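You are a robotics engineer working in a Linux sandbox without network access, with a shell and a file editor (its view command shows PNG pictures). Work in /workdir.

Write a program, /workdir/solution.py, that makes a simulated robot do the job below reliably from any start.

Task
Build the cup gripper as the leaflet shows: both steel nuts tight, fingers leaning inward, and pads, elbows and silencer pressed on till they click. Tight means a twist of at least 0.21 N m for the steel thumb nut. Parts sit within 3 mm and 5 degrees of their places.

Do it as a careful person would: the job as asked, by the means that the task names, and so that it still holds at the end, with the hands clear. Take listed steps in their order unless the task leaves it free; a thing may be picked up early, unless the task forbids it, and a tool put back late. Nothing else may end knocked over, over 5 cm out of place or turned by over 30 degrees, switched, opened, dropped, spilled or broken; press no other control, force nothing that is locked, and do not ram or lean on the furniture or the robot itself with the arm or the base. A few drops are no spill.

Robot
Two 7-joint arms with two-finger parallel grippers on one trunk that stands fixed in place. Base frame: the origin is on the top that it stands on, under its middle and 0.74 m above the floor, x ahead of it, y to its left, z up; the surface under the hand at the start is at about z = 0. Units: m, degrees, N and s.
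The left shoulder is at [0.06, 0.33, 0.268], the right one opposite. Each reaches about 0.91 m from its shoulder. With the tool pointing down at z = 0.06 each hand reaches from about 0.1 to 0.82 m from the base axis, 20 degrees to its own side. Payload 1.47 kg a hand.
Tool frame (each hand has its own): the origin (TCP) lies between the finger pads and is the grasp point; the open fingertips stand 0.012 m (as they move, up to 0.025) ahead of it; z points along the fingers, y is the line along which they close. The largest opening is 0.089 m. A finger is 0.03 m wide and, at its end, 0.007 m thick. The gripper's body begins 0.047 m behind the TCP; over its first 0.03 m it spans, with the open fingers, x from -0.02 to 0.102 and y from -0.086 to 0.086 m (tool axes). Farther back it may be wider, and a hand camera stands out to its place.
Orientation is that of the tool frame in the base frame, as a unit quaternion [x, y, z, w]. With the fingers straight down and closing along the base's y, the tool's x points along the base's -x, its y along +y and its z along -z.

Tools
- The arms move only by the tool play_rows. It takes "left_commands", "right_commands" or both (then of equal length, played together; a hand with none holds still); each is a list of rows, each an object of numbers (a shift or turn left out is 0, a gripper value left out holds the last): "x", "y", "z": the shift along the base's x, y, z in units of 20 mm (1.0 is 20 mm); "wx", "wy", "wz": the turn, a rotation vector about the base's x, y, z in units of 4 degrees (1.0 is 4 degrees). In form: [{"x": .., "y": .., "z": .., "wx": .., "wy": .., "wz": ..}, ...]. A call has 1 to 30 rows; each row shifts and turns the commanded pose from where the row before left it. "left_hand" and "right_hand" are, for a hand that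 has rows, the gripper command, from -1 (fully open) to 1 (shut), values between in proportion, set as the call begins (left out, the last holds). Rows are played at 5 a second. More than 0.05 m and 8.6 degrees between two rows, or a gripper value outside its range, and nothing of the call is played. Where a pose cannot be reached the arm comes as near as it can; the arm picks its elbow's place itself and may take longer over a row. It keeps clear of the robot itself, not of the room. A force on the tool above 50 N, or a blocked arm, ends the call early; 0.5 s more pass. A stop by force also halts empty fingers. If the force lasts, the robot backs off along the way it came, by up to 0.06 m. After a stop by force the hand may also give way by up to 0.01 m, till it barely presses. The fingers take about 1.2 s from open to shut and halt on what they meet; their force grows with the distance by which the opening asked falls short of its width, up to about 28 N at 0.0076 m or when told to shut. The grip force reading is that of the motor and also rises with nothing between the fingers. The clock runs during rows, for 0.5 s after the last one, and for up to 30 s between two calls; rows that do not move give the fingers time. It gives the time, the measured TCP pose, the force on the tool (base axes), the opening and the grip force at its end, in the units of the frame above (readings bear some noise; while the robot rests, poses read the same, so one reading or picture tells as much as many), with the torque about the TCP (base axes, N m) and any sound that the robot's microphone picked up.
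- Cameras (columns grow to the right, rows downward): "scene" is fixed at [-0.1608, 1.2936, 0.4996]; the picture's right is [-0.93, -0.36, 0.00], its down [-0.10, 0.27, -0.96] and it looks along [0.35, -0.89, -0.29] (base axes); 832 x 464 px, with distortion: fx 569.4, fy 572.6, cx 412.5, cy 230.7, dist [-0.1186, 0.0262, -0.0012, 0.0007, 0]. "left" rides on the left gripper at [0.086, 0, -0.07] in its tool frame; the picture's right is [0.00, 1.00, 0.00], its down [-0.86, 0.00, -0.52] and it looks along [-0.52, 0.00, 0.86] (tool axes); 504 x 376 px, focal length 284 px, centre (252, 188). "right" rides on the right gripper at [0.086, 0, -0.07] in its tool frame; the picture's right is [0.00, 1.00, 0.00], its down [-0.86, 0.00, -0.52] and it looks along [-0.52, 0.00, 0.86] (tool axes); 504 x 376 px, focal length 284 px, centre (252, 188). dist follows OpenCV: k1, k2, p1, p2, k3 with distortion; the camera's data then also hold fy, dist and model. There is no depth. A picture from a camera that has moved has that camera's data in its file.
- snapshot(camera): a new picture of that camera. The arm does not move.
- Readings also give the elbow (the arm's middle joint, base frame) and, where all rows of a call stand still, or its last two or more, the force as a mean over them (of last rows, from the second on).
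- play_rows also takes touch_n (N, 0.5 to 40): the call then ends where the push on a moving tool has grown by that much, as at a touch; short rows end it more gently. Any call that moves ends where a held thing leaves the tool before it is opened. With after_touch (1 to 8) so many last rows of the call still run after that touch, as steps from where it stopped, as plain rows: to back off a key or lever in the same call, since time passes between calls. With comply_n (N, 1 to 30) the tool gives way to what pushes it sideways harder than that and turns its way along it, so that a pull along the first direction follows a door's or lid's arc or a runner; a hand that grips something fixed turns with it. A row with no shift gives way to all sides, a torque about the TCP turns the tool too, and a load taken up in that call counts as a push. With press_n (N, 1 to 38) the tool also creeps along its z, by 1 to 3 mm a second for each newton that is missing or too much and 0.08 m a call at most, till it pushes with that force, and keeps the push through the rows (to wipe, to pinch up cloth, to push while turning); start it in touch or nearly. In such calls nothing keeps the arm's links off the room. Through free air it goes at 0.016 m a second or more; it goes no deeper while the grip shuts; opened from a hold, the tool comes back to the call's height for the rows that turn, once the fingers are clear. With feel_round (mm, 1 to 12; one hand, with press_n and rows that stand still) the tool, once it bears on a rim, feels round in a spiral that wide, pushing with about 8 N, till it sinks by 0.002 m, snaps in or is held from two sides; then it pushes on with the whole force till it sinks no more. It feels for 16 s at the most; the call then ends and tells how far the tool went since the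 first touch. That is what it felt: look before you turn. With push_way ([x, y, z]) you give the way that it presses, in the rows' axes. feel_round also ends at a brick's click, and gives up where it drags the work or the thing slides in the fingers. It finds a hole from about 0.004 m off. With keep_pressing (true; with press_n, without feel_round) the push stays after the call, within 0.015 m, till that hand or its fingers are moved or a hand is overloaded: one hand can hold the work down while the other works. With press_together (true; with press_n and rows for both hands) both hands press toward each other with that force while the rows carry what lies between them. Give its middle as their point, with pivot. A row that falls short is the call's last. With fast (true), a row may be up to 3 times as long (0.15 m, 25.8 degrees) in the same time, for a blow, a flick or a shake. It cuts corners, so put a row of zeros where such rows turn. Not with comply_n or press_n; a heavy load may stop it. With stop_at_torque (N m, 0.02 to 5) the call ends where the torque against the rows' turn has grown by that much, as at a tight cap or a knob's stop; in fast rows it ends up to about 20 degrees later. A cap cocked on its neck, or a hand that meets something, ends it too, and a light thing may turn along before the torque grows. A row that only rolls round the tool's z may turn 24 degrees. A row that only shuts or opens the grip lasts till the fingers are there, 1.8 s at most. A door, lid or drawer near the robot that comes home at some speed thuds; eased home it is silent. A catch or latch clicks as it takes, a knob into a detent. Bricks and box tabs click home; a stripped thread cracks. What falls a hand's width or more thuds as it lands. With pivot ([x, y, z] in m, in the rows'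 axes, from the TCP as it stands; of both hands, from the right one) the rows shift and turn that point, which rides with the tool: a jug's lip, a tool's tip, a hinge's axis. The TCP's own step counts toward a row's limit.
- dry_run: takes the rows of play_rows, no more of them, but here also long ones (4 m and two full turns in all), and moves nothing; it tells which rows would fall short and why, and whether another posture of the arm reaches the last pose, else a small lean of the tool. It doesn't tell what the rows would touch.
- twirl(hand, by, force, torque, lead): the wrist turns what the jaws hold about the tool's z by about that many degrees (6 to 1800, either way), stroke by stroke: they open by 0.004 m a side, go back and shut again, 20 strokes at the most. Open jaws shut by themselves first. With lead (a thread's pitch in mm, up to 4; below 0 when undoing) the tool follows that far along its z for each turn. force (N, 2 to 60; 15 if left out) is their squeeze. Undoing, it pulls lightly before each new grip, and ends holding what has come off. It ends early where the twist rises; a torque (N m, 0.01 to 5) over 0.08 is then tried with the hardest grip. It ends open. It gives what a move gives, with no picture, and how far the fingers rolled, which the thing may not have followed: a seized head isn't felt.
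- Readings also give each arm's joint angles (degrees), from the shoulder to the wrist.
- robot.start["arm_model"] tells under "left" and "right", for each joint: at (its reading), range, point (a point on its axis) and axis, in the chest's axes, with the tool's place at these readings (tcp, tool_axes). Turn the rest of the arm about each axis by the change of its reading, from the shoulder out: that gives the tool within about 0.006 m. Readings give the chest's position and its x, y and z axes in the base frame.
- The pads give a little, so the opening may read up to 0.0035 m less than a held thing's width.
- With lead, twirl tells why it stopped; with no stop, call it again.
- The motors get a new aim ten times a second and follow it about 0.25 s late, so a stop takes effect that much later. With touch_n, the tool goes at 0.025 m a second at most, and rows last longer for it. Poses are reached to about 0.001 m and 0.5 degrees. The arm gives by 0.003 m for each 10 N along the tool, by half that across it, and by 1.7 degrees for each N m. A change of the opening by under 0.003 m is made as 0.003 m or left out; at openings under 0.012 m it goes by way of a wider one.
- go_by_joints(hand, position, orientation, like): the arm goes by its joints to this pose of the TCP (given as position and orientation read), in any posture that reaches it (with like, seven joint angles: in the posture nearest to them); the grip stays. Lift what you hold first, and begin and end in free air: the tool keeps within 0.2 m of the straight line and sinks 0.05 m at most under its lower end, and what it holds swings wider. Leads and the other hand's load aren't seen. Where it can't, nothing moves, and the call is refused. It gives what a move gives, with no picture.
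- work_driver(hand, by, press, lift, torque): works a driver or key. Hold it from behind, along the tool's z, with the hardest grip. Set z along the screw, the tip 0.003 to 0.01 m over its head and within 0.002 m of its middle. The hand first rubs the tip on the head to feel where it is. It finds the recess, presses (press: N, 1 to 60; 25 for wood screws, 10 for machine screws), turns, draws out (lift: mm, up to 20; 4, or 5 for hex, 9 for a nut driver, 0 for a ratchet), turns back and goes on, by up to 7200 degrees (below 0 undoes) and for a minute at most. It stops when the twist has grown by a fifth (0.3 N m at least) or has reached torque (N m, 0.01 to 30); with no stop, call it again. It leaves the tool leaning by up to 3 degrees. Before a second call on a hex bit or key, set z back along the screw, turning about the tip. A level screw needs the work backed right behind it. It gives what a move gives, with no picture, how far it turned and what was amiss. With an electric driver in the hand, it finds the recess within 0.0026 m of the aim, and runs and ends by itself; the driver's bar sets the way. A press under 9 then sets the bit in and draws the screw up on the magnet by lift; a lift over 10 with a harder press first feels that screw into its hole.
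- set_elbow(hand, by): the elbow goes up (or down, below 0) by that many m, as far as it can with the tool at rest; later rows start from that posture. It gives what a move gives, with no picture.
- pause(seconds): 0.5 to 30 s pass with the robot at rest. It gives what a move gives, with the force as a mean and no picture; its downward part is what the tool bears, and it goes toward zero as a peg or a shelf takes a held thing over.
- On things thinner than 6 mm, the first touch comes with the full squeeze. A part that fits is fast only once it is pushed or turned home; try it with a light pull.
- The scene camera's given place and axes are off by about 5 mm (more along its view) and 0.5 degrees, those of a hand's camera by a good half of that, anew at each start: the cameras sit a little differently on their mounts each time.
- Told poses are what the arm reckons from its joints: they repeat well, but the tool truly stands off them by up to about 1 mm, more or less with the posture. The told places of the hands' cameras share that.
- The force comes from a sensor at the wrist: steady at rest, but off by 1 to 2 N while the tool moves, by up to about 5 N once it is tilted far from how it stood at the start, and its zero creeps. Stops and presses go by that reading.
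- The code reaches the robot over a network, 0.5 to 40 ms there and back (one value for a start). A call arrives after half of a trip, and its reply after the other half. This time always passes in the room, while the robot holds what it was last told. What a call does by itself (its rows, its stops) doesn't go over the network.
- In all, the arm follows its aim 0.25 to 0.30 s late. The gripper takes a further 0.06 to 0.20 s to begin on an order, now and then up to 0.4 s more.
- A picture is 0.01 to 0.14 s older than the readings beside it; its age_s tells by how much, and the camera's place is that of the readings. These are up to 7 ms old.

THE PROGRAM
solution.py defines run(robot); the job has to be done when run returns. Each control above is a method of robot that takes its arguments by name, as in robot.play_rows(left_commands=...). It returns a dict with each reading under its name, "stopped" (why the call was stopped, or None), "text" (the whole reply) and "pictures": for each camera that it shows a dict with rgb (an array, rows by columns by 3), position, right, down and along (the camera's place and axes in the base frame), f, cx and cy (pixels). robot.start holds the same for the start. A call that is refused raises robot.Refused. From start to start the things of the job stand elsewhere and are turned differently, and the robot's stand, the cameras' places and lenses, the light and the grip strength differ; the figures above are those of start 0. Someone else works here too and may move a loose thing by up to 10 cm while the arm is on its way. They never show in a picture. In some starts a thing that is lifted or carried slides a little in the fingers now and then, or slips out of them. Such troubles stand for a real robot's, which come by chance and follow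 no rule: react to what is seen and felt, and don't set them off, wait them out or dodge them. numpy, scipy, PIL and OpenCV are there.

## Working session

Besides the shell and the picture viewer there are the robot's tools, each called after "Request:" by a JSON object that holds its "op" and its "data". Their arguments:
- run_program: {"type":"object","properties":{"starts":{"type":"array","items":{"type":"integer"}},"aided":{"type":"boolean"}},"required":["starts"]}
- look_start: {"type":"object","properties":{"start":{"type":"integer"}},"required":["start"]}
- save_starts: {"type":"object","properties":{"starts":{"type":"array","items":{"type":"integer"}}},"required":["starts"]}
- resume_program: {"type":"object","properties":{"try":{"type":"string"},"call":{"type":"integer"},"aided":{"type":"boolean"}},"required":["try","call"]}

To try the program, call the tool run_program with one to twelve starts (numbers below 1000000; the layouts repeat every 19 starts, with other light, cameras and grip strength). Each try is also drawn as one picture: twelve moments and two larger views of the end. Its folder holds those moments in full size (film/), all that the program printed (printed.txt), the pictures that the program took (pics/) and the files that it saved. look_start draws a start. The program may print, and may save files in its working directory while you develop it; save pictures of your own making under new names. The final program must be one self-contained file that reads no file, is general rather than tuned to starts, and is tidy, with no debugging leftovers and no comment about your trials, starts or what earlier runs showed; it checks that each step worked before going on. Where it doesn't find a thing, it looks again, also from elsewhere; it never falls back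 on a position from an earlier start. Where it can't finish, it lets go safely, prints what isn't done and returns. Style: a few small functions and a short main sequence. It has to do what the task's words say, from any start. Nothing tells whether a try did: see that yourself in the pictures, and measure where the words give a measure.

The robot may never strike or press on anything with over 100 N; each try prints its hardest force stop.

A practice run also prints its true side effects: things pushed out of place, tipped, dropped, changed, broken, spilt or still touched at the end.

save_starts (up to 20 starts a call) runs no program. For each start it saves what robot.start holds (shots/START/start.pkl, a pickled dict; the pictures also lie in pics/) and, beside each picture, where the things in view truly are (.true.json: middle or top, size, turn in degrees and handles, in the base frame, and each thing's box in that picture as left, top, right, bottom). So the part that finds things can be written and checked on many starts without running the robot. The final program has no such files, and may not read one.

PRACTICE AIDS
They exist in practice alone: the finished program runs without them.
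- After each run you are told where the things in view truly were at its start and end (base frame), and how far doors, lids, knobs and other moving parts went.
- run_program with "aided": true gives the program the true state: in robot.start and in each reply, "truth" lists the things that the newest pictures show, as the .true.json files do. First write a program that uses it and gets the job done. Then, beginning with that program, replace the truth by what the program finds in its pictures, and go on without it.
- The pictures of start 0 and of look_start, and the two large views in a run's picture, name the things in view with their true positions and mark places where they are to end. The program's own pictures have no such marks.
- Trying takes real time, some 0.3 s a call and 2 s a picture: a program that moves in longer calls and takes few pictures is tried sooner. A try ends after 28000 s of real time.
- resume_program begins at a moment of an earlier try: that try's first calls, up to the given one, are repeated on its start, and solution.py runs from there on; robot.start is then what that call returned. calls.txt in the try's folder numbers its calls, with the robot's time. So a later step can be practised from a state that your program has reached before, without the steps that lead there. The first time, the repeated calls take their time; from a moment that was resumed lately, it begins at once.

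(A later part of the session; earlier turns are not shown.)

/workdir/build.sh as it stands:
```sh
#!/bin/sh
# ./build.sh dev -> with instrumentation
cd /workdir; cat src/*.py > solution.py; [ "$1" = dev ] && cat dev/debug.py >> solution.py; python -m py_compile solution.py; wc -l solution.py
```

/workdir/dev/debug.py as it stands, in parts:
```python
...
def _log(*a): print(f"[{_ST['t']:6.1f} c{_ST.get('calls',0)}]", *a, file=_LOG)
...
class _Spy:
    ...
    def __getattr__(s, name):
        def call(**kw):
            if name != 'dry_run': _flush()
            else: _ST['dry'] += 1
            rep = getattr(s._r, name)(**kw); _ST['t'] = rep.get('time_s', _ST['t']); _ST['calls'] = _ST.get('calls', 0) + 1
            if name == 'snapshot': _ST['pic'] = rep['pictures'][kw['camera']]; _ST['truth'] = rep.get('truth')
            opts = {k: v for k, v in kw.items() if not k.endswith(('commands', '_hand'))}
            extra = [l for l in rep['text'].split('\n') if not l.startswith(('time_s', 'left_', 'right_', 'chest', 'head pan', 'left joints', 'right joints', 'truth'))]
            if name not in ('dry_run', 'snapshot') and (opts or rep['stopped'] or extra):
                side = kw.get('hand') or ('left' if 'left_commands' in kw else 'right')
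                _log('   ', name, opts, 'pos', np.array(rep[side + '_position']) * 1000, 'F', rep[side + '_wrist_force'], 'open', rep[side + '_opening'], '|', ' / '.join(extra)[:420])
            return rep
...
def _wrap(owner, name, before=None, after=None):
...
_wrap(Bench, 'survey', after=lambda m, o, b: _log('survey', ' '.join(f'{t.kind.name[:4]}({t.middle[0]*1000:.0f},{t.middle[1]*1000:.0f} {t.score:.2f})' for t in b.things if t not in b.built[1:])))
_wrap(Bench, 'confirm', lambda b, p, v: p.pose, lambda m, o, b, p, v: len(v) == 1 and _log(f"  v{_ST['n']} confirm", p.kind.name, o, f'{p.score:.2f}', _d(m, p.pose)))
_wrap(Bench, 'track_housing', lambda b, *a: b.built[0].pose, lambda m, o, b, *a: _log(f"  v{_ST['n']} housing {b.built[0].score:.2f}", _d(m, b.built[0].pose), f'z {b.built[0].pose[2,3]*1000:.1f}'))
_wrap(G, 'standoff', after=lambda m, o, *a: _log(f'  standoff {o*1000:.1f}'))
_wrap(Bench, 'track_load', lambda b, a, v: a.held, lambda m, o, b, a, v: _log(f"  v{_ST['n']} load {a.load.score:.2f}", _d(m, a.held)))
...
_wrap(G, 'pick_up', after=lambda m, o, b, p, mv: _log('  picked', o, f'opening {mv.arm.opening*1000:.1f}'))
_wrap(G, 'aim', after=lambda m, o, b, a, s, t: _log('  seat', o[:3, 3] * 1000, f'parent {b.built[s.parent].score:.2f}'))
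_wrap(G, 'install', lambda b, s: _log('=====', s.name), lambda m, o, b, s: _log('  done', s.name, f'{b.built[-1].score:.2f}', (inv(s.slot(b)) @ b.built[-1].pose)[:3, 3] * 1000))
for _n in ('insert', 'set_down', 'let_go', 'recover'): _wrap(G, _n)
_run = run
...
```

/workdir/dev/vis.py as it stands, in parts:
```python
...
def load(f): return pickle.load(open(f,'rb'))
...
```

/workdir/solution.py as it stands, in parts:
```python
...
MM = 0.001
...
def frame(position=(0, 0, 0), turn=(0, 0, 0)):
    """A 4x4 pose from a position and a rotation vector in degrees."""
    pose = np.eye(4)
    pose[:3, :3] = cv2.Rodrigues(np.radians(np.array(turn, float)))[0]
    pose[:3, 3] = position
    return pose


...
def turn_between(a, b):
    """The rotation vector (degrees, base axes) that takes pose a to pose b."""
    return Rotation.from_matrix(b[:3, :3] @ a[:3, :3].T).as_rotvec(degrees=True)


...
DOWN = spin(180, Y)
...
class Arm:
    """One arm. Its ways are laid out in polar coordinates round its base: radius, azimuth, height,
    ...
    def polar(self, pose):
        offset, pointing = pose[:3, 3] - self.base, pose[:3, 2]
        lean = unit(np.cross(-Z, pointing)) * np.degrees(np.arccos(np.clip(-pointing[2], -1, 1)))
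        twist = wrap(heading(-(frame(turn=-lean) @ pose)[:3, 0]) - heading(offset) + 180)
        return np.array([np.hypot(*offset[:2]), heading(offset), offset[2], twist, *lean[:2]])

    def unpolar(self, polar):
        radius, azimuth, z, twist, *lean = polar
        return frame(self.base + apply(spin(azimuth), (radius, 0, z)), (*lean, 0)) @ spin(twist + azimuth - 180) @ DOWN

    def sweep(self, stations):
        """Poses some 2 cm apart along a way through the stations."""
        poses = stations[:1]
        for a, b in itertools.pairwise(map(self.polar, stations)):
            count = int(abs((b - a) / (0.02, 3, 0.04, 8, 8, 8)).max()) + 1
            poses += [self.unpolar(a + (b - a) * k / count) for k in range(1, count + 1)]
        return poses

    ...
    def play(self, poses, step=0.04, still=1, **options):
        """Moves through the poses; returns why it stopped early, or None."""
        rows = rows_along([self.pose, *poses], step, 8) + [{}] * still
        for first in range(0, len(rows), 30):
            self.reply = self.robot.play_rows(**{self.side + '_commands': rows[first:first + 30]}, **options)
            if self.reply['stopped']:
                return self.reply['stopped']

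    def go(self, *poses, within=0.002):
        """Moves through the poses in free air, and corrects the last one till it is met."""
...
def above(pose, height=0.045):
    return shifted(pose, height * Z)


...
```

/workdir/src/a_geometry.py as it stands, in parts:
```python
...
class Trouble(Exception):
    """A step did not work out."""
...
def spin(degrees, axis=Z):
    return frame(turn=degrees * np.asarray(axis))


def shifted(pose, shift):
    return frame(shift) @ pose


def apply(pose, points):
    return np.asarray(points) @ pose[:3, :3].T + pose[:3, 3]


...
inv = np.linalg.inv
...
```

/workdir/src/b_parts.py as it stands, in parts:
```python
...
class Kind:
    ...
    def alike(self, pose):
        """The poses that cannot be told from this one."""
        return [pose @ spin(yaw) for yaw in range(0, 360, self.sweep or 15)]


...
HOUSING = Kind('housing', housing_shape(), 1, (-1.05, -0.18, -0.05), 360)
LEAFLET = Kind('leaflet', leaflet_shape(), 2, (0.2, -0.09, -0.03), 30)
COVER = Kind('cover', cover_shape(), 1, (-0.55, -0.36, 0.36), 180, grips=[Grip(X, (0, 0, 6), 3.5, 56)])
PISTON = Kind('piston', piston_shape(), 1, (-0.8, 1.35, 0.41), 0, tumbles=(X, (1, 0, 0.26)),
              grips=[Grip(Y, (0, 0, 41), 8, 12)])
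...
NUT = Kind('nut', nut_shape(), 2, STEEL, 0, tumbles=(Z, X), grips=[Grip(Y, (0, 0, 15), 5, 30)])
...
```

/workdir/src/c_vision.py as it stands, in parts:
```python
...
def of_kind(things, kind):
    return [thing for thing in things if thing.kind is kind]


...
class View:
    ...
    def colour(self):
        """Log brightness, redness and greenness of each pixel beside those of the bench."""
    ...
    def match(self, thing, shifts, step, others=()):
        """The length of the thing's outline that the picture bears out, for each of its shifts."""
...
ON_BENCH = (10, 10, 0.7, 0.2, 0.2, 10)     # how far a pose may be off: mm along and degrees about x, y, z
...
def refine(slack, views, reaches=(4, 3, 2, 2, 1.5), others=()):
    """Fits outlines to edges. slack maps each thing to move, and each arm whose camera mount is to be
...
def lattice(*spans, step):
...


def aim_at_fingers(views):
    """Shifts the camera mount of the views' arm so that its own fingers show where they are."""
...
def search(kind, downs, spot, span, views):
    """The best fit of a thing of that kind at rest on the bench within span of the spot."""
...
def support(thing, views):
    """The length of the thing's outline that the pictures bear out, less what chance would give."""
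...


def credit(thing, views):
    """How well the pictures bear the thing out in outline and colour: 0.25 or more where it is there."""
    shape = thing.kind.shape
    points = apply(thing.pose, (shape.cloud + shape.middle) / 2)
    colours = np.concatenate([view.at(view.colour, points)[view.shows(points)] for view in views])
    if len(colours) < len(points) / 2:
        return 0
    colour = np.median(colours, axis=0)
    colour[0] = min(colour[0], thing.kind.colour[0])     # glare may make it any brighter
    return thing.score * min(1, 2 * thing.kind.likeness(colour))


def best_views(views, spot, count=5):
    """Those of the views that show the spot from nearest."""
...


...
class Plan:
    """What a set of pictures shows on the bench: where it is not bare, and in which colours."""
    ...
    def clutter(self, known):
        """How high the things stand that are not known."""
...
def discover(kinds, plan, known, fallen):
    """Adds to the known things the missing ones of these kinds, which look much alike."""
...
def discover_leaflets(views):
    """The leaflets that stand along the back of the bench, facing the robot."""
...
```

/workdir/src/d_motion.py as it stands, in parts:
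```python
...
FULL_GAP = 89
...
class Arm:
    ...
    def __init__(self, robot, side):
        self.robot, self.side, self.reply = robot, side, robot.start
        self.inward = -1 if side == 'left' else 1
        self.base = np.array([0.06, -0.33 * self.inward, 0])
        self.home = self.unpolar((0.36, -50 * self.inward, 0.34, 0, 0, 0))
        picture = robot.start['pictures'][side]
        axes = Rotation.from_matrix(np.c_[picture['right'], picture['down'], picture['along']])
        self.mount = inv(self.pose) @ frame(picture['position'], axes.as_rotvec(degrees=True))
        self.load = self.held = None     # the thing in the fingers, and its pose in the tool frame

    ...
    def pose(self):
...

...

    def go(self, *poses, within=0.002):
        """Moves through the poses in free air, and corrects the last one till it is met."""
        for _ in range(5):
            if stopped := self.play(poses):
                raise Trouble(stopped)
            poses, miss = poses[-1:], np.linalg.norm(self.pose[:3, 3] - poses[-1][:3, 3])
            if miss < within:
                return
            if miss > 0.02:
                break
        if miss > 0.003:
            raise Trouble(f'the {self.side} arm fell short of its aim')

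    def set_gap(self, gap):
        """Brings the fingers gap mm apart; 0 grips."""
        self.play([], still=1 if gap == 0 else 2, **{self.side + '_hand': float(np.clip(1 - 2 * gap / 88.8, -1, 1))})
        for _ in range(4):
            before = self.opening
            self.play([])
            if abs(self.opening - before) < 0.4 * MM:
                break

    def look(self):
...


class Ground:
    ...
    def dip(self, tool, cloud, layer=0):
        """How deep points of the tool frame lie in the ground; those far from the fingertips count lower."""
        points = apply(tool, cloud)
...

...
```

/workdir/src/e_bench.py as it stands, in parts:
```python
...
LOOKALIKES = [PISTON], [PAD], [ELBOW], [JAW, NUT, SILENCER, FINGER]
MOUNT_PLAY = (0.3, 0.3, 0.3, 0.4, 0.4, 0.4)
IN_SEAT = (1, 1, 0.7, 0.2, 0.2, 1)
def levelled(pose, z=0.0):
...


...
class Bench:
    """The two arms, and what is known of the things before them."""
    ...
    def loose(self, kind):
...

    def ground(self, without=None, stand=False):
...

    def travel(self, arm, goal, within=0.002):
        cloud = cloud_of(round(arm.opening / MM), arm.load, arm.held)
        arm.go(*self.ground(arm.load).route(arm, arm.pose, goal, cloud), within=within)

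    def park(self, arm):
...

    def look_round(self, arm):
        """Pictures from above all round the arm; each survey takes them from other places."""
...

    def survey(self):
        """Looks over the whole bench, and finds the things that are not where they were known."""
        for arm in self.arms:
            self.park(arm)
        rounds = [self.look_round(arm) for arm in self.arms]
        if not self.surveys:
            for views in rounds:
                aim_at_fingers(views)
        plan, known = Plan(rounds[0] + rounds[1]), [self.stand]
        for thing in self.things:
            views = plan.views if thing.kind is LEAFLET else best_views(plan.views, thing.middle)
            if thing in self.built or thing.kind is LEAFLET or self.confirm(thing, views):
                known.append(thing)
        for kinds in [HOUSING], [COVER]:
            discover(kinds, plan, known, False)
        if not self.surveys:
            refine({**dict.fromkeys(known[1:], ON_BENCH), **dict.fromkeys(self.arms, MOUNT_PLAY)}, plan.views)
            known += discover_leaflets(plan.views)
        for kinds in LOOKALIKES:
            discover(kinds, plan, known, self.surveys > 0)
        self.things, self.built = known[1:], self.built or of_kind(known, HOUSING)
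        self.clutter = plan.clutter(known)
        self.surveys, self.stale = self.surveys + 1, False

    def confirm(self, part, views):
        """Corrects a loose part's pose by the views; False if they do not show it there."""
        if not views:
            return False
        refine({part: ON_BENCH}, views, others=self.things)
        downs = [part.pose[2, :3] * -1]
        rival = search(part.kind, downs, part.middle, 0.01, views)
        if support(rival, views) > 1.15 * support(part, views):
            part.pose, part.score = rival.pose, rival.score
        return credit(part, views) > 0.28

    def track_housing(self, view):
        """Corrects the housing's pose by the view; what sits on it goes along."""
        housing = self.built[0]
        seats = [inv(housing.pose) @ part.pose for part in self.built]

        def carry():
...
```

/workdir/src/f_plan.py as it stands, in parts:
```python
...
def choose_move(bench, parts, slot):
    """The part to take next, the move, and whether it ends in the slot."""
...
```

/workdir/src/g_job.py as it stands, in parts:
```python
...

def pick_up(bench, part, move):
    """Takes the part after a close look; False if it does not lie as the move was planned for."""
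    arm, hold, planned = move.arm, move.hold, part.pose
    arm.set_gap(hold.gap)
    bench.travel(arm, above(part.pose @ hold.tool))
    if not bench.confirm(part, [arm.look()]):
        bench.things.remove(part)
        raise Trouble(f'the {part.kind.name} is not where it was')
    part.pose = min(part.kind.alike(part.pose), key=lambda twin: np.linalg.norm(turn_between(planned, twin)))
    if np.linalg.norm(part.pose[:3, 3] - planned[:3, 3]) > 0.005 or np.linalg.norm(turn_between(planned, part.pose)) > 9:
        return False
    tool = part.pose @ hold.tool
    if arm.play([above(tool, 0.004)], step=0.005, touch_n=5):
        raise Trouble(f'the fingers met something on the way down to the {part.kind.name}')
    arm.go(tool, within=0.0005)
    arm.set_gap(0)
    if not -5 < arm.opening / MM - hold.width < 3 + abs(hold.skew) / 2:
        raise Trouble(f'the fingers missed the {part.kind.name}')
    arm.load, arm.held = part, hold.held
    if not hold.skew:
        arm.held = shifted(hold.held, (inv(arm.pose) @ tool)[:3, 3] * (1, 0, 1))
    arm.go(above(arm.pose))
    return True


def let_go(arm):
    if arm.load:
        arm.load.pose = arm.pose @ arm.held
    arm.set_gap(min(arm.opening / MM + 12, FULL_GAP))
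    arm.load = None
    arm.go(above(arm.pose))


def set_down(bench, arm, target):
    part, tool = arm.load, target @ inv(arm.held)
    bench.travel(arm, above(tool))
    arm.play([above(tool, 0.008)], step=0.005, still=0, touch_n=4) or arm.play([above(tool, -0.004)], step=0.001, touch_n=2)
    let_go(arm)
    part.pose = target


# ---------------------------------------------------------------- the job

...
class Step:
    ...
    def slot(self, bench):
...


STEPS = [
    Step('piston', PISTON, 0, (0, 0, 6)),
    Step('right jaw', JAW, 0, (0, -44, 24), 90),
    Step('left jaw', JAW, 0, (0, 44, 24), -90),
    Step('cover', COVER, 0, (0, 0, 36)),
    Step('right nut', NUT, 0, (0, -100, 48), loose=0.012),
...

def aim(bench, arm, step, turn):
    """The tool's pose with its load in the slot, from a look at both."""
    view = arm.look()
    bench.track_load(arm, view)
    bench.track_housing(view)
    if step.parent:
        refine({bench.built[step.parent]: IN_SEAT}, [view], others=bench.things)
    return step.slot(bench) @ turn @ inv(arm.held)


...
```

View /workdir/m1.png

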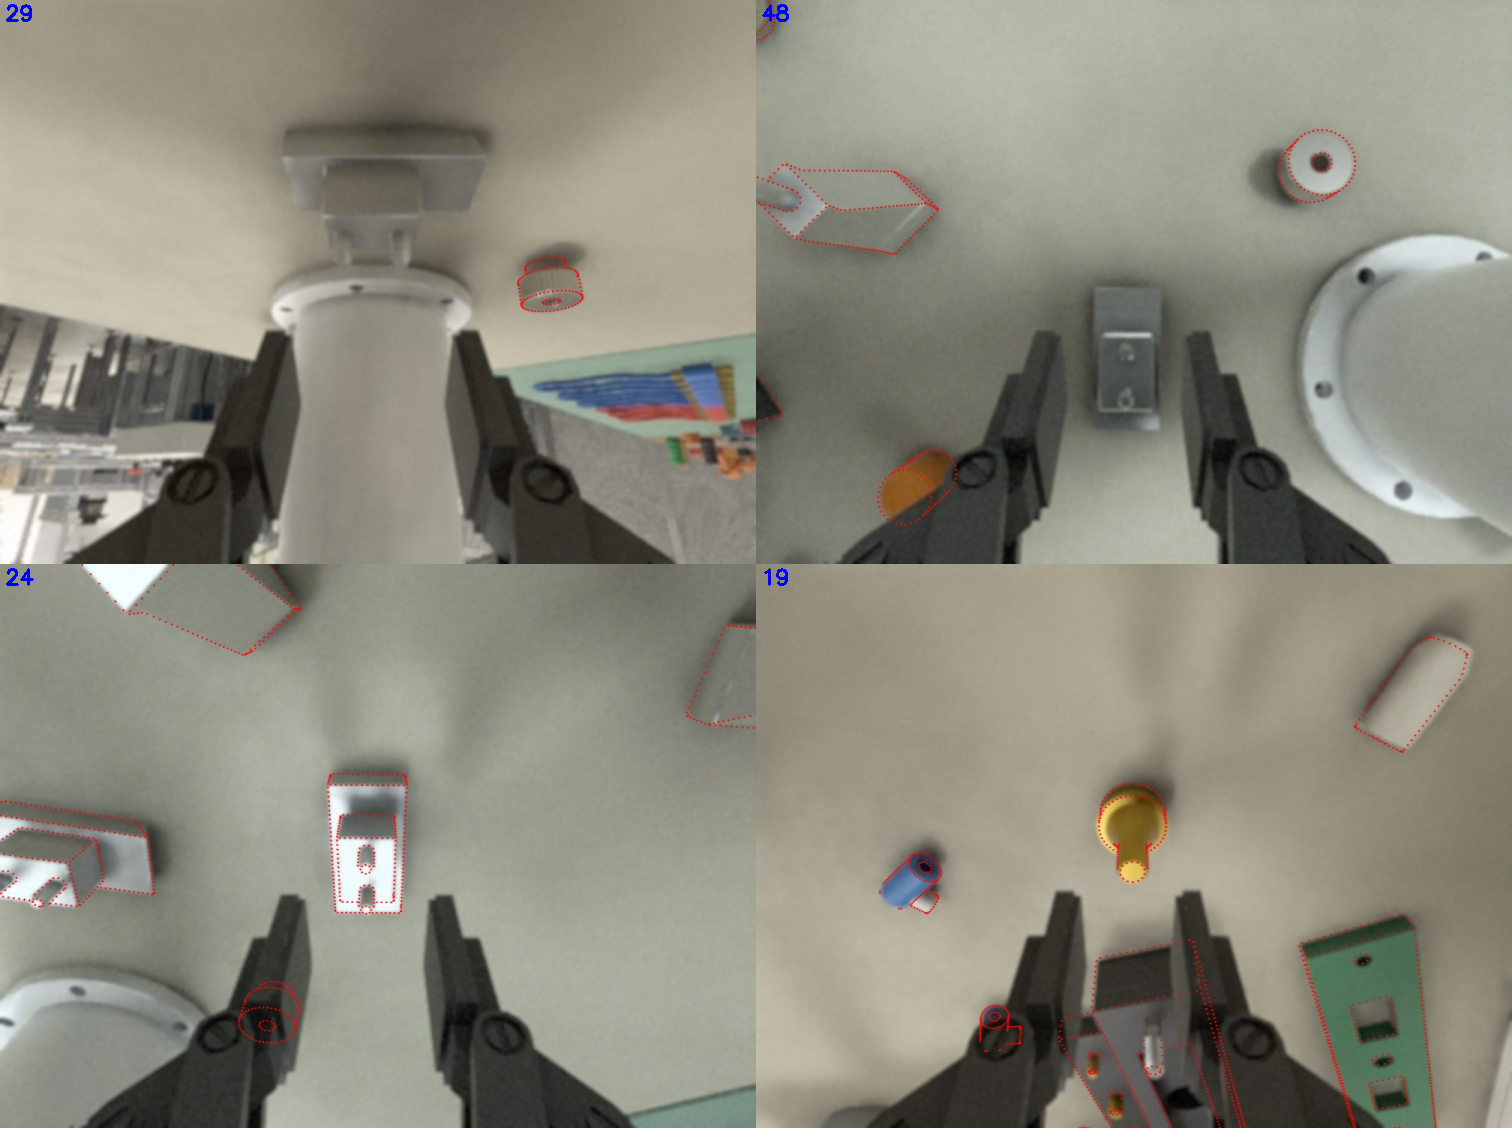

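```bash
cd /workdir && cat > dev/e8.py <<'E'

def run(robot):
    np.set_printoptions(precision=2, suppress=True, linewidth=200)
    f = open('log.txt', 'w')
    arms = [Arm(robot, 'left'), Arm(robot, 'right')]
    for a in arms: a.go(*a.sweep([a.pose, a.unpolar((0.36, -50 * a.inward, 0.34, 0, 0, 0))]))
    arm = arms[0]
    for (x, y, tw) in ((0.3, 0.03, 0), (0.26, -0.06, 60), (0.26, 0.12, -100)):
        p = arm.polar(frame((x, y, 0.15)) @ DOWN); p[3] = tw; seat = arm.unpolar(p)
        arm.go(*arm.sweep([arm.pose, above(seat, 0.17)]))
        err = lambda: ((arm.pose - seat)[:3, 3] * 1000)
        def show(tag): print(tag, err(), turn_between(seat, arm.pose), np.array(arm.reply['left_joint angles']), f"{arm.reply['time_s']:.1f}", file=f)
        for mode in range(3):
            arm.go(above(seat, 0.04)); show('hover')
            if mode == 0:
                for h in (20, 10, 6, 4, 3, 2, 1, 0):
                    arm.play([above(seat, h * MM)], step=0.005); show(f' int {h}')
            if mode == 1:
                last = 40
                for h in (20, 10, 6, 4, 3, 2, 1, 0):
                    arm.play([above(arm.pose, (h - last) * MM)], step=0.005); last = h; show(f' open {h}')
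                for k in range(3):
                    arm.play([], still=5); show(' wait')
            if mode == 2:
                for h in (20, 10, 6, 4, 3, 2, 1, 0):
                    arm.play([above(seat, h * MM)], step=0.001, touch_n=4); show(f' touch {h}')
    f.close()
E
cat src/*.py dev/e8.py > solution.py
```

```text
(no output)
```

Request:
{"op": "run_program", "data": {"starts": [3], "aided": true}}

```text
start 3: the program ran to its end; ended at 151 s after 97 calls; force stops 0; side effects: none; picture: runs/015_start3/film.png
truly, at the start (base frame, m): wedge piston middle [0.274, 0.233, 0.024], turned 55.0 degrees; sliding jaw middle [0.152, -0.221, 0.021], turned 142.0 degrees; cup finger middle [0.272, -0.173, 0.038], turned -81.0 degrees; sliding jaw middle [0.263, -0.278, 0.021], turned 62.0 degrees; cup finger middle [0.411, -0.276, 0.038], turned -118.0 degrees; guide cover middle [0.384, 0.021, 0.006], turned 97.0 degrees; finger pad middle [0.164, -0.117, 0.013], turned -85.0 degrees; finger pad middle [0.157, -0.04, 0.013], turned -145.0 degrees; steel thumb nut middle [0.398, -0.173, 0.011], turned 113.0 degrees; air elbow middle [0.163, 0.226, 0.007], turned -72.0 degrees; steel thumb nut middle [0.168, -0.342, 0.011], turned -105.0 degrees; air elbow middle [0.155, 0.113, 0.007], turned -35.0 degrees; air silencer middle [0.39, 0.258, 0.01], turned 51.0 degrees; cavity half middle [0.387, 0.437, 0.044], turned -90.0 degrees; cavity half middle [0.387, 0.512, 0.044], turned 90.0 degrees; cavity half middle [0.292, 0.437, 0.044], turned -90.0 degrees
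truly, at the end (base frame, m): wedge piston middle [0.274, 0.233, 0.024], turned 55.0 degrees; sliding jaw middle [0.152, -0.221, 0.021], turned 142.0 degrees; cup finger middle [0.272, -0.173, 0.038], turned -81.0 degrees; sliding jaw middle [0.263, -0.278, 0.021], turned 62.0 degrees; cup finger middle [0.411, -0.276, 0.038], turned -118.0 degrees; guide cover middle [0.384, 0.021, 0.006], turned 97.0 degrees; finger pad middle [0.164, -0.117, 0.013], turned -85.0 degrees; finger pad middle [0.157, -0.04, 0.013], turned -145.0 degrees; steel thumb nut middle [0.398, -0.173, 0.011], turned 113.0 degrees; air elbow middle [0.163, 0.226, 0.007], turned -72.0 degrees; steel thumb nut middle [0.168, -0.342, 0.011], turned -105.0 degrees; air elbow middle [0.155, 0.113, 0.007], turned -35.0 degrees; air silencer middle [0.39, 0.258, 0.01], turned 51.0 degrees; gripper housing middle [0.238, 0.035, 0.032], turned -90.0 degrees; cavity half middle [0.292, 0.437, 0.044], turned -90.0 degrees; cavity half middle [0.387, 0.437, 0.044], turned -90.0 degrees
```

```bash
cd /workdir && cut -c1-125 runs/015_start3/log.txt | sed 's/  */ /g'
```

```text
hover [ 0.4 -0.5 39.4] [0.2 0.16 0. ] [ 13.5 -16.6 36. 137.4 11.5 57.1 -9.3] 23.1
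 int 20 [ 0.2 0.5 20. ] [0.2 0.16 0. ] [ 13.4 -14.8 36.6 139.4 10.9 53.4 -8.8] 24.6
 int 10 [-0.1 -0.1 10.2] [-0.25 -0.26 0. ] [ 13.6 -14.3 36.9 140.9 11.1 50.7 -8.7] 26.0
 int 6 [ 0.1 -0.2 6. ] [0.2 0.16 0. ] [ 13.3 -13.2 37.3 140.6 10.3 50.6 -8. ] 27.0
 int 4 [0. 0.1 3.6] [-0.36 -0.21 0. ] [ 13.4 -13.5 37.2 141.5 10.7 49.4 -8.3] 27.9
 int 3 [ 0.2 -0.2 3.6] [0.2 0.16 0. ] [ 13.2 -12.9 37.4 140.8 10.1 50.2 -7.9] 28.9
 int 2 [-0.7 -0.2 1.4] [0.2 0.16 0. ] [ 13.3 -12.7 37.5 141.1 10.1 49.8 -7.7] 29.9
 int 1 [0.6 0.8 1.3] [-0.25 -0.26 0.16] [ 13.4 -13.2 37.2 141.7 10.6 49. -8.3] 30.8
 int 0 [ 0. -0.3 -0.4] [0.2 0.16 0. ] [ 13.2 -12.3 37.6 141.1 9.9 49.5 -7.6] 31.8
hover [-0.4 -0. 40.7] [-0.31 -0.11 0.16] [ 14.1 -17.3 35.3 137.9 12. 56.7 -9.7] 32.9
 open 20 [-0.2 -0. 20.5] [-0.26 -0. 0. ] [ 14. -15.3 36.1 139.8 11.4 52.9 -9. ] 34.5
 open 10 [ 0. -0.3 10.3] [-0.26 -0. 0. ] [ 13.9 -14.1 36.6 140.7 10.9 50.9 -8.5] 35.9
 open 6 [-0.2 -0.1 6.7] [-0.26 -0. 0. ] [ 13.8 -13.7 36.8 141.1 10.7 50.2 -8.3] 36.8
 open 4 [-0.3 -0.1 4.5] [-0.26 -0. 0. ] [ 13.8 -13.4 36.9 141.3 10.6 49.8 -8.3] 37.8
 open 3 [-0.4 0.2 3.6] [-0.26 -0. 0. ] [ 13.8 -13.3 36.9 141.4 10.6 49.6 -8.2] 38.7
 open 2 [-0.2 -0. 2.3] [-0.26 -0. 0. ] [ 13.8 -13.2 36.9 141.5 10.5 49.4 -8.2] 39.7
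 open 1 [-0.3 0.1 1.3] [-0.26 -0. 0. ] [ 13.8 -13. 37. 141.6 10.5 49.2 -8.1] 40.7
 open 0 [-0.4 0.1 0.5] [-0.26 -0. 0. ] [ 13.7 -12.9 37. 141.7 10.4 48.9 -8.1] 41.6
 wait [-0.3 -0. 0.6] [-0.26 -0. 0. ] [ 13.7 -12.9 37. 141.7 10.4 48.9 -8.1] 43.2
 wait [-0.3 -0. 0.6] [-0.26 -0. 0. ] [ 13.7 -12.9 37. 141.7 10.4 48.9 -8.1] 44.7
 wait [-0.3 -0. 0.6] [-0.26 -0. 0. ] [ 13.7 -12.9 37. 141.7 10.4 48.9 -8.1] 46.3
hover [ 0.3 -0.2 40.3] [ 0.16 -0.2 0. ] [ 14.3 -16.9 35.4 137.6 11.2 56.8 -9. ] 47.3
 touch 20 [ 0.2 0.3 18.2] [-0.26 -0. 0.16] [ 14.3 -14.9 35.9 140. 11.1 52.5 -8.8] 52.2
 touch 10 [ 0.2 0.3 11.1] [ 0.31 -0.15 0.16] [ 14. -13.8 36.5 140.4 10.2 51.4 -7.9] 54.8
 touch 6 [ 0.5 -0.1 5.5] [-0.1 0.05 -0.36] [ 14.1 -13.2 36.4 141. 10.4 50. -8.6] 56.7
 touch 4 [-0.7 -0.1 4.3] [-0.26 -0. 0.16] [ 14.1 -13.3 36.5 141.3 10.5 49.8 -8.1] 57.9
 touch 3 [ 0.4 -0. 2.9] [0.3 0.36 0.16] [ 13.8 -12.5 36.7 140.7 9.8 50.2 -7.7] 59.1
 touch 2 [-0.6 0.6 1.4] [ 0.31 -0.15 -0.36] [ 14. -12.8 36.8 141.3 9.7 49.5 -7.9] 60.0
 touch 1 [ 0.5 -0.7 1.5] [-0.26 -0. 0.16] [ 14. -12.8 36.7 141.4 10.2 49.1 -7.9] 61.0
 touch 0 [-0.6 1. -1.1] [-0.26 -0. 0.16] [ 14.1 -12.8 36.6 141.9 10.3 48.7 -8. ] 62.1
hover [-0.1 0.1 38.8] [ 0.23 0.22 -0.24] [ 6.8 -5.6 54.9 127.2 5.6 56.4 55.3] 66.3
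 int 20 [ 0.1 -0.1 20.1] [-0.01 -0.34 0.22] [ 6.8 -3.6 55.6 129.3 3.2 52.6 57.8] 67.8
 int 10 [ 0.5 0.1 10.1] [-0.34 0.12 0.22] [ 6.7 -2.2 55.6 130.3 2.7 50.7 58. ] 69.2
 int 6 [-0.4 -0.7 5.5] [ 0.12 0.11 -0.24] [ 6.9 -0.9 55.9 130.2 1. 50.4 59. ] 70.2
 int 4 [0.5 0.5 4.4] [ 0.11 -0. -0.24] [ 6.8 -0.9 55.8 130.4 0.9 50.2 58.9] 71.1
 int 3 [-0.6 -0.4 3.3] [0.12 0.11 0.22] [ 6.9 -0.6 56. 130.4 0.7 50. 59.8] 72.1
 int 2 [0.6 0.6 2.3] [-0.01 -0.34 0.22] [ 6.9 -0.9 55.9 130.9 0.5 49.4 59.9] 73.0
 int 1 [-0.5 -0.3 0.4] [ 0.12 0.11 -0.24] [ 6.9 -0.1 56. 130.7 0.1 49.5 59.7] 74.0
 int 0 [ 0.5 -0.5 0.2] [-0.34 0.12 0.22] [ 6.8 -0.4 55.8 131. 0.9 49. 59.5] 75.0
hover [-0.2 0.6 39.7] [-0.12 -0.11 -0.24] [ 7.2 -6.3 54.5 127.6 6.1 56.1 55. ] 75.9
 open 20 [-0.2 -0.1 19.8] [-0.12 -0.11 -0.24] [ 7. -3.4 55.3 129.3 3.5 52.7 57. ] 77.5
 open 10 [-0.5 0.3 10.1] [-0.12 -0.11 -0.24] [ 7.1 -2.1 55.5 130.2 2.2 51. 58.1] 78.8
 open 6 [-0.5 0.2 6.1] [-0.12 -0.11 -0.24] [ 7.1 -1.4 55.6 130.5 1.5 50.3 58.6] 79.8
 open 4 [-0.4 0.2 4.1] [-0.12 -0.11 -0.24] [ 7.1 -1.1 55.7 130.6 1.2 49.9 58.9] 80.8
 open 3 [-0.4 0.1 3.2] [-0.12 -0.11 -0.24] [ 7.1 -0.9 55.7 130.7 1. 49.8 59.1] 81.7
 open 2 [-0.6 0.4 2.1] [-0.12 -0.11 -0.24] [ 7.1 -0.8 55.7 130.8 0.8 49.6 59.2] 82.7
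 open 1 [-0.5 0.3 1. ] [-0.12 -0.11 -0.24] [ 7.1 -0.6 55.7 130.9 0.6 49.4 59.3] 83.7
 open 0 [-0.5 0.5 -0.3] [-0.12 -0.11 -0.24] [ 7.2 -0.4 55.7 131. 0.4 49.2 59.5] 84.6
 wait [-0.5 0.4 -0.2] [-0.12 -0.11 -0.24] [ 7.1 -0.4 55.7 131. 0.4 49.2 59.5] 86.2
 wait [-0.5 0.4 -0.2] [-0.12 -0.11 -0.24] [ 7.1 -0.4 55.7 131. 0.4 49.2 59.5] 87.7
 wait [-0.5 0.4 -0.2] [-0.12 -0.11 -0.24] [ 7.1 -0.4 55.7 131. 0.4 49.2 59.5] 89.3
hover [-0.3 0.4 39.8] [-0.12 -0.11 -0.24] [ 7.5 -6.2 54.2 127.5 6.1 56.2 55.1] 90.5
 touch 20 [ 0.3 -0.1 20. ] [ 0.46 -0.13 0.22] [ 7.3 -2.8 55.2 128.7 2.4 53.2 58.4] 95.2
 touch 10 [ 0.1 0.1 10.3] [0.01 0.46 0.22] [ 7.3 -1.6 55.2 129.7 2.1 51.4 58.5] 98.2
 touch 6 [0.3 0. 5.8] [-0. -0.11 -0.36] [ 7.4 -1.2 55.3 130.4 1.2 50.3 58.7] 99.9
 touch 4 [0.1 0.2 3.6] [-0. -0.11 0.1 ] [ 7.4 -0.9 55.3 130.5 0.9 49.9 59.5] 101.1
 touch 3 [0.2 0.1 3.8] [-0.12 -0.11 0.1 ] [ 7.4 -0.9 55.3 130.5 0.9 49.9 59.5] 102.1
 touch 2 [-0.6 -0.1 1.6] [-0. -0.11 0.1 ] [ 7.5 -0.7 55.4 130.8 0.6 49.5 59.8] 103.2
 touch 1 [ 0.7 -0.3 0.6] [ 0.01 0.34 -0.36] [ 7.4 0.1 55.2 130.4 0.4 49.8 59.2] 104.2
 touch 0 [-0.6 -0.1 0.6] [-0. -0.11 0.1 ] [ 7.5 -0.5 55.3 130.9 0.5 49.3 59.9] 105.1
hover [-0.3 -0.5 40.1] [-0.14 0.08 -0.14] [ 34.4 -35. 11.2 154. 7.4 60.6 -106.6] 111.9
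 int 20 [ 0.4 0.9 20.3] [-0.22 -0.07 -0.14] [ 34.5 -33.5 11.3 156.5 7.6 56.6 -106.7] 113.6
 int 10 [0.6 0. 9.6] [0.11 0.03 0.22] [ 34.5 -32. 11.8 157.4 7.6 54.4 -106.1] 115.0
 int 6 [-0.7 -0.9 6.1] [0.11 0.03 0.11] [ 34.7 -31.7 12. 157.8 7.7 53.7 -105.9] 116.0
 int 4 [0.4 0.3 4.1] [0.11 0.03 0.11] [ 34.6 -31.5 11.9 158. 7.6 53.2 -106.1] 116.9
 int 3 [0.3 0.4 3.2] [ 0.11 0.03 -0.36] [ 34.7 -31.3 11.8 158.1 7.6 53. -106.6] 117.9
 int 2 [-0.8 -0.4 2. ] [-0.4 0.12 0.22] [ 34.8 -31.6 11.7 158.5 8.1 52.5 -106.4] 118.8
 int 1 [0.7 0.4 1. ] [ 0.03 -0.11 0.11] [ 34.6 -31.1 11.9 158.3 7.6 52.5 -106.1] 119.8
 int 0 [-0.3 0.1 -0.2] [ 0.03 -0.11 -0.36] [ 34.8 -31.1 11.9 158.5 7.6 52.3 -106.5] 120.8
hover [ 0.3 -0.5 39.9] [0.22 0.07 0.22] [ 34.7 -34.6 11. 153.8 7.1 60.7 -105.9] 121.9
 open 20 [ 0.2 -0.6 20.2] [0.22 0.07 0.11] [ 34.9 -32.9 11.3 156.1 7.2 56.7 -105.9] 123.5
 open 10 [ 0.3 -0.8 10.5] [0.22 0.07 0.22] [ 34.9 -31.9 11.5 157.1 7.3 54.7 -105.8] 124.8
 open 6 [ 0.6 -0.7 6.3] [0.22 0.07 0.22] [ 34.9 -31.3 11.6 157.5 7.3 53.8 -105.8] 125.8
 open 4 [-0.3 -0.7 4.1] [0.22 0.07 0.11] [ 35. -31.2 11.6 157.8 7.4 53.4 -105.7] 126.8
 open 3 [-0.1 -0.9 3.1] [0.22 0.07 0.22] [ 35. -31.1 11.7 157.9 7.4 53.1 -105.7] 127.7
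 open 2 [-0.4 -0.7 2.2] [0.22 0.07 0.22] [ 35. -31. 11.7 158. 7.4 52.9 -105.7] 128.7
 open 1 [-0.2 -0.9 1.2] [0.22 0.07 0.22] [ 35. -30.9 11.7 158.1 7.4 52.7 -105.7] 129.6
 open 0 [-0.4 -0.7 -0.1] [0.22 0.07 0.22] [ 35. -30.8 11.7 158.3 7.4 52.4 -105.7] 130.6
 wait [-0.4 -0.8 0. ] [0.22 0.07 0.22] [ 35. -30.8 11.7 158.3 7.4 52.4 -105.7] 132.2
 wait [-0.4 -0.8 0. ] [0.22 0.07 0.22] [ 35. -30.8 11.7 158.2 7.4 52.4 -105.7] 133.7
 wait [-0.4 -0.8 0. ] [0.22 0.07 0.22] [ 35. -30.8 11.7 158.2 7.4 52.4 -105.7] 135.3
hover [ 0.5 0.6 40.2] [-0.08 -0.14 0.11] [ 33.7 -35.1 11.7 154. 7.6 60.6 -106.7] 136.4
 touch 20 [ 0.9 0.2 18.9] [ 0.01 0.36 -0.36] [ 34. -32.8 11.8 156.1 7.9 56.7 -107.2] 141.4
 touch 10 [-0.3 0.2 10.3] [ 0.03 -0.11 0.11] [ 34.1 -32.5 12.3 157.5 8. 54.5 -106.5] 144.0
 touch 6 [-0.2 0.5 5.5] [ 0.03 -0.11 0.11] [ 34.1 -32. 12.4 158. 8. 53.5 -106.4] 145.7
 touch 4 [0.2 0.3 3.8] [ 0.03 -0.11 0.11] [ 34.1 -31.6 12.4 158.2 8.1 53. -106.4] 146.9
 touch 3 [-0.1 -0.8 3.7] [-0.58 -0.06 -0.36] [ 34.4 -31.8 12.1 158.3 8.4 52.7 -107.2] 147.8
 touch 2 [0. 0.2 1.2] [0.22 0.07 0.11] [ 34.1 -31.2 12.5 158.2 8. 52.8 -106.3] 149.0
 touch 1 [-0.1 0.2 1.2] [0.22 0.07 0.11] [ 34.1 -31.2 12.5 158.2 8. 52.8 -106.3] 150.0
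 touch 0 [0.2 0. 0.3] [-0.29 0.15 0.11] [ 34.2 -31.2 12.2 158.5 8.3 52.3 -106.7] 151.1
```

```bash
cd /workdir
grep -h "touch_n" runs/014_start34/log.txt | head -4 | cut -c1-420; grep -h "feel_round" runs/014_start34/log.txt | cut -c1-600; python - <<'E'
import pickle
d=pickle.load(open('/workdir/shots/0/start.pkl','rb')); print([k for k in d])
E
```

```text
[ 139.9 c55]     play_rows {'touch_n': 5} pos [373.4 298.7  63.3] F [-0.4, 0.5, 0.3] open 0.0255 | 
[ 157.6 c68]     play_rows {'touch_n': 4} pos [307.2  33.4  82. ] F [-0.2, 1.0, 0.2] open 0.0119 | stopped in row 11 (left hand): the force on the tool changed by as much as was asked; the commanded pose now lies on the row's line, as far along as the tool got
[ 173.7 c82]     play_rows {'touch_n': 5} pos [ 172.6 -164.6   43.3] F [-0.5, 0.4, 0.9] open 0.0364 | 
[ 188.9 c95]     play_rows {'touch_n': 4} pos [307.4  -9.8  75. ] F [-0.2, 0.3, -2.3] open 0.022 | stopped in row 5 (left hand): the force on the tool changed by as much as was asked; the commanded pose now lies on the row's line, as far along as the tool got
[ 161.2 c70]     play_rows {'press_n': 10, 'feel_round': 3} pos [307.1  34.4  64.5] F [-0.2, 0.6, 0.5] open 0.0119 | the left tool went since the first touch: [-0.0004, 0.0009, -0.0171] / stopped in row 3 (left hand): it sank and bears again, or is held from two sides; the commanded pose is now the measured one
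[ 205.9 c97]     play_rows {'press_n': 10, 'feel_round': 3} pos [301.5  -4.5  63.6] F [-0.6, 0.4, -1.0] open 0.022 | the left tool went since the first touch: [-0.0058, 0.0052, 0.0] / stopped in row 3 (left hand): it sank and bears again, or is held from two sides; the commanded pose is now the measured one
['stopped', 'text', 'time_s', 'left_position', 'left_orientation', 'left_wrist_force', 'left_moment', 'left_opening', 'left_grip_force', 'left_joint angles', 'left_elbow', 'right_position', 'right_orientation', 'right_wrist_force', 'right_moment', 'right_opening', 'right_grip_force', 'right_joint angles', 'right_elbow', 'chest position', 'chest axes', 'pictures', 'arm_model']
```

```bash
cd /workdir && python - <<'E'
import re
def sub(f, a, b):
    s=open(f).read(); assert s.count(a)==1,(f,a,s.count(a)); open(f,'w').write(s.replace(a,b))
def cut(f, a, b, new):
    s=open(f).read(); i=s.index(a); j=s.index(b,i) if b else len(s); open(f,'w').write(s[:i]+new+s[j:])
f='src/d_motion.py'
cut(f,'    def go(self','    def set_gap','''    def go(self, *poses):
        """Moves through the poses in free air."""
        for _ in range(3):
            if stopped := self.play(poses):
                raise Trouble(stopped)
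            poses, miss = poses[-1:], np.linalg.norm(self.pose[:3, 3] - poses[-1][:3, 3])
            if miss < 0.003:
                return
            if miss > 0.02:
                break
        raise Trouble(f'the {self.side} arm fell short of its aim')

    def sink(self, point, goal, heights, touch=4):
        """Lowers a point of the tool frame to these heights over the goal, each time taking out what it has
        strayed; True if it ends on a touch. It does not turn, as the wrist has play."""
        for height in heights:
            shift = goal + height * Z - apply(self.pose, point)
            if stopped := self.play([shifted(self.pose, shift)], step=0.004, touch_n=touch):
                if 'force' not in stopped:
                    raise Trouble(stopped)
                return True
        return False

''')
f='src/c_vision.py'
sub(f,'def credit(thing, views):','def credit(thing, views, shade=0):')
sub(f,'min(colour[0], thing.kind.colour[0])','min(colour[0] + shade, thing.kind.colour[0])')
f='src/e_bench.py'
sub(f,'def travel(self, arm, goal, within=0.002):','def travel(self, arm, goal):')
sub(f,', cloud), within=within)',', cloud))')
cut(f,'    def survey(self)',None,'''    def survey(self):
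        """Looks over the whole bench, and finds the things that are not where they were known."""
        for arm in self.arms:
            self.park(arm)
        rounds = [self.look_round(arm) for arm in self.arms]
        if not self.surveys:
            for views in rounds:
                aim_at_fingers(views)
        plan, known = Plan(rounds[0] + rounds[1]), [self.stand]
        self.surveys += 1
        if self.built:
            self.track_housing(best_views(plan.views, self.built[0].middle), 0.12)
        for thing in self.things:
            if thing in self.built or thing.kind is LEAFLET or self.confirm(thing, best_views(plan.views, thing.middle)):
                known.append(thing)
        for kinds in [HOUSING], [COVER]:
            discover(kinds, plan, known, False)
        if self.surveys == 1:
            refine({**dict.fromkeys(known[1:], ON_BENCH), **dict.fromkeys(self.arms, MOUNT_PLAY)}, plan.views)
            known += discover_leaflets(plan.views)
        for kinds in LOOKALIKES:
            discover(kinds, plan, known, self.surveys > 1)
        self.things, self.built = known[1:], self.built or of_kind(known, HOUSING)
        self.clutter, self.stale = plan.clutter(known), False

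    def confirm(self, part, views, shade=0):
        """Corrects a loose part's pose by the views; False if they do not show it there."""
        if not views:
            return False
        refine({part: ON_BENCH}, views, others=self.things)
        rival = search(part.kind, [-part.pose[2, :3]], part.middle, 0.015, views)
        if support(rival, views) > 1.15 * support(part, views):
            part.pose, part.score = rival.pose, rival.score
        return credit(part, views, shade) > 0.25

    def put_housing(self, pose, was):
        """Gives the housing a new pose; what sits on it goes along."""
        for part in self.built[1:]:
            part.pose = pose @ inv(was) @ part.pose
        self.built[0].pose = pose

    def track_housing(self, views, span=0.012):
        """Corrects the housing's pose by the views, and searches within span if it has been shifted."""
        housing = self.built[0]
        known = levelled(housing.pose)
        for wide in False, True:
            start = self.seek_housing(known, views, span) if wide else known
            self.put_housing(start, housing.pose)
            refine({housing: ON_BENCH}, views, (5, 4, 3, 2, 2, 1.5), self.things)
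            self.put_housing(housing.pose, start)
            if housing.score > (0.25 if wide else 0.4):
                return
        self.put_housing(known, housing.pose)
        raise Trouble('the housing is not where it was')

    def seek_housing(self, known, views, span):
        """The pose within span at which the housing and what sits on it fit the views best."""
        step, tries = max(span / 24, 1.5 * MM), []
        shifts = lattice(span, span, 0, step=step)
        for yaw in np.arange(-span, span, step) * 500:
            self.put_housing(known @ spin(yaw), self.built[0].pose)
            matches = sum(view.match(part, shifts, step, self.things) for part in self.built for view in views)
            tries.append((matches.max(), shifted(known @ spin(yaw), shifts[matches.argmax()])))
        return max(tries, key=lambda fit: fit[0])[1]

    def track_load(self, arm, view):
        """Corrects the pose of the part in the fingers, which may have slid down."""
        part, slides = arm.load, np.outer(np.arange(-12, 4, 0.5) * MM, Z)
        part.pose = arm.pose @ arm.held
        part.pose = shifted(part.pose, slides[view.match(part, slides, MM, self.things).argmax()])
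        refine({part: (0.1, 0.1, 1, 0.1, 0.1, 0.1)}, [view], (3, 2, 1.5), self.things)
        arm.held = inv(arm.pose) @ part.pose
''')
sub('src/d_motion.py',"self.load = self.held = None     # the thing in the fingers, and its pose in the tool frame","self.load = self.held = self.origin = None     # the thing in the fingers, its pose among them, where it lay")
f='src/g_job.py'
cut(f,'def pick_up','# ---------------------------------------------------------------- the job','''def pick_up(bench, part, move):
    """Takes the part after a close look; False if it does not lie as the move was planned for."""
    arm, hold, planned = move.arm, move.hold, part.pose
    arm.set_gap(hold.gap)
    bench.travel(arm, above(part.pose @ hold.tool))
    if not bench.confirm(part, [arm.look()], shade=1):
        bench.things.remove(part)
        raise Trouble(f'the {part.kind.name} is not where it was')
    part.pose = min(part.kind.alike(part.pose), key=lambda twin: np.linalg.norm(turn_between(planned, twin)))
    if np.linalg.norm(part.pose[:3, 3] - planned[:3, 3]) > 0.005 or np.linalg.norm(turn_between(planned, part.pose)) > 9:
        return False
    tool = part.pose @ hold.tool
    arm.go(above(tool, 0.035))
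    if arm.sink(np.zeros(3), tool[:3, 3], (0.02, 0.008, 0), touch=5) and arm.pose[2, 3] > tool[2, 3] + 0.002:
        raise Trouble(f'the fingers met something on the way down to the {part.kind.name}')
    arm.set_gap(0)
    if not -5 < arm.opening / MM - hold.width < 3 + abs(hold.skew) / 2:
        raise Trouble(f'the fingers missed the {part.kind.name}')
    arm.load, arm.held, arm.origin = part, hold.held, tool @ hold.held
    if not hold.skew:
        arm.held = shifted(hold.held, (inv(arm.pose) @ tool)[:3, 3] * (1, 0, 1))
    arm.go(above(arm.pose))
    return True


def let_go(arm):
    """Opens the fingers a little, and lifts them off the part."""
    arm.set_gap(min(arm.opening / MM + 12, FULL_GAP))
    arm.load = None
    arm.go(above(arm.pose))


def set_down(bench, arm, target):
    part = arm.load
    bench.travel(arm, above(target @ inv(arm.held)))
    for heights, touch in ((0.02, 0.008), 4), (np.arange(0.006, -0.005, -0.002), 2):
        if arm.sink(arm.held[:3, 3], target[:3, 3], heights, touch):
            break
    part.pose = target
    let_go(arm)


''')
cut(f,'def aim(',None,'''def aim(bench, arm, step):
    """The step's slot, from a look at it and at the part in the fingers."""
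    view = arm.look()
    bench.track_load(arm, view)
    bench.track_housing([view])
    if step.parent:
        refine({bench.built[step.parent]: IN_SEAT}, [view], others=bench.things)
    return step.slot(bench)


def is_on(bench, arm, step):
    """Whether the part in the fingers has gone into its slot; it may have slid, so the picture has the last word."""
    def standoff():
        return (arm.pose @ arm.held)[2, 3] - step.slot(bench)[2, 3]

    if standoff() > step.loose:
        bench.track_load(arm, arm.look())
    return standoff() < step.loose


def engage(bench, arm, step, target):
    """Brings the part in the fingers down into its slot, and feels for that if it lands on a rim."""
    turn = inv(step.slot(bench)) @ target
    rim = bench.ground(arm.load).dip(target, arm.load.kind.shape.cloud, 2)
    for _ in range(3):
        bench.travel(arm, above(target @ inv(arm.held), rim + 0.025))
        target = aim(bench, arm, step) @ turn
        arm.go(above(target @ inv(arm.held), rim + 0.02))
        arm.sink(arm.held[:3, 3], target[:3, 3], (rim + 0.012, rim + 0.006, rim + 0.002, -0.003))
        for options in dict(press_n=9), dict(press_n=10, feel_round=3), None:
            if is_on(bench, arm, step):
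                arm.load.pose = target
                return
            if options:
                arm.play([], still=5, **options)
        arm.go(above(arm.pose, rim + 0.02))
    raise Trouble(f'the {step.name} does not go on')


def fasten(bench, arm, step):
    if step.kind is NUT:
        for _ in range(5):
            arm.reply = arm.robot.twirl(hand=arm.side, by=900, force=15, torque=0.28, lead=1.25)
            if arm.reply['stopped']:
                break
    elif step.push:
        arm.play([], still=10, press_n=step.push)
    elif step.kind is not PISTON:
        arm.play([], still=3, press_n=6)


def inspect(bench, arm, step, part):
    """Looks whether the part sits in its slot."""
    view, seat = arm.look(), inv(step.slot(bench)) @ part.pose
    bench.track_housing([view])
    part.pose = step.slot(bench) @ seat
    refine({part: IN_SEAT}, [view], others=bench.things)
    bench.built.append(part)


def recover(bench):
    """Empties the hands after a trouble, and parks them; a part still held goes back to where it lay."""
    for arm in bench.arms:
        arm.play([], still=5)
        if arm.load and arm.opening < 0.005:
            bench.things.remove(arm.load)
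            arm.load = None
        if arm.load:
            set_down(bench, arm, arm.origin)
        elif arm.reply[arm.side + '_grip_force'] > 5:
            arm.set_gap(min(arm.opening / MM + 12, FULL_GAP))
        bench.park(arm)
    bench.stale = True


def install(bench, step):
    for _ in range(8):
        try:
            if bench.stale or not bench.built or not bench.loose(step.kind):
                bench.survey()
                continue
            part, move, final = choose_move(bench, bench.loose(step.kind), step.slot(bench))
            if not pick_up(bench, part, move):
                continue
            if not final:
                set_down(bench, move.arm, move.target)
                continue
            engage(bench, move.arm, step, move.target)
            fasten(bench, move.arm, step)
            let_go(move.arm)
            return inspect(bench, move.arm, step, part)
        except Trouble as trouble:
            print(f'{step.name}: {trouble}')
            recover(bench)
    raise Trouble(f'the {step.name} is not in place')


def run(robot):
    bench = Bench(robot)
    for step in STEPS:
        install(bench, step)
    for arm in bench.arms:
        bench.park(arm)
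''')
f='dev/debug.py'
sub(f,"lambda b, p, v: p.pose, lambda m, o, b, p, v: len","lambda b, p, v, **k: p.pose, lambda m, o, b, p, v, **k: len")
sub(f,"_wrap(G, 'standoff', after=lambda m, o, *a: _log(f'  standoff {o*1000:.1f}'))","_wrap(G, 'is_on', after=lambda m, o, b, a, s: _log('  is_on', o, (a.pose @ a.held - s.slot(b))[:3, 3] * 1000))\n_wrap(G, 'fasten', after=lambda m, o, b, a, s: _log('  fastened', (a.pose @ a.held - s.slot(b))[:3, 3] * 1000))\n_wrap(Bench, 'seek_housing', after=lambda *a: _log('  SEEK housing'))")
sub(f,"lambda m, o, b, a, s, t: _log('  seat'","lambda m, o, b, a, s: _log('  seat'")
sub(f,"('insert', 'set_down'","('engage', 'set_down'")
sub(f,"if name not in ('dry_run', 'snapshot') and (opts or rep['stopped'] or extra):","if name not in ('dry_run', 'snapshot') and (set(opts) - {'touch_n'} or rep['stopped'] or extra):")
sub(f,"""                _log('   ', name, opts,""","""                _log('   ', name, *([{k: rep[k] for k in rep if k not in s.start and k != 'truth'}] if name != 'play_rows' or 'sound' in str(list(rep)) else []), opts,""")
E
./build.sh dev
```

```text
1388 solution.py
```

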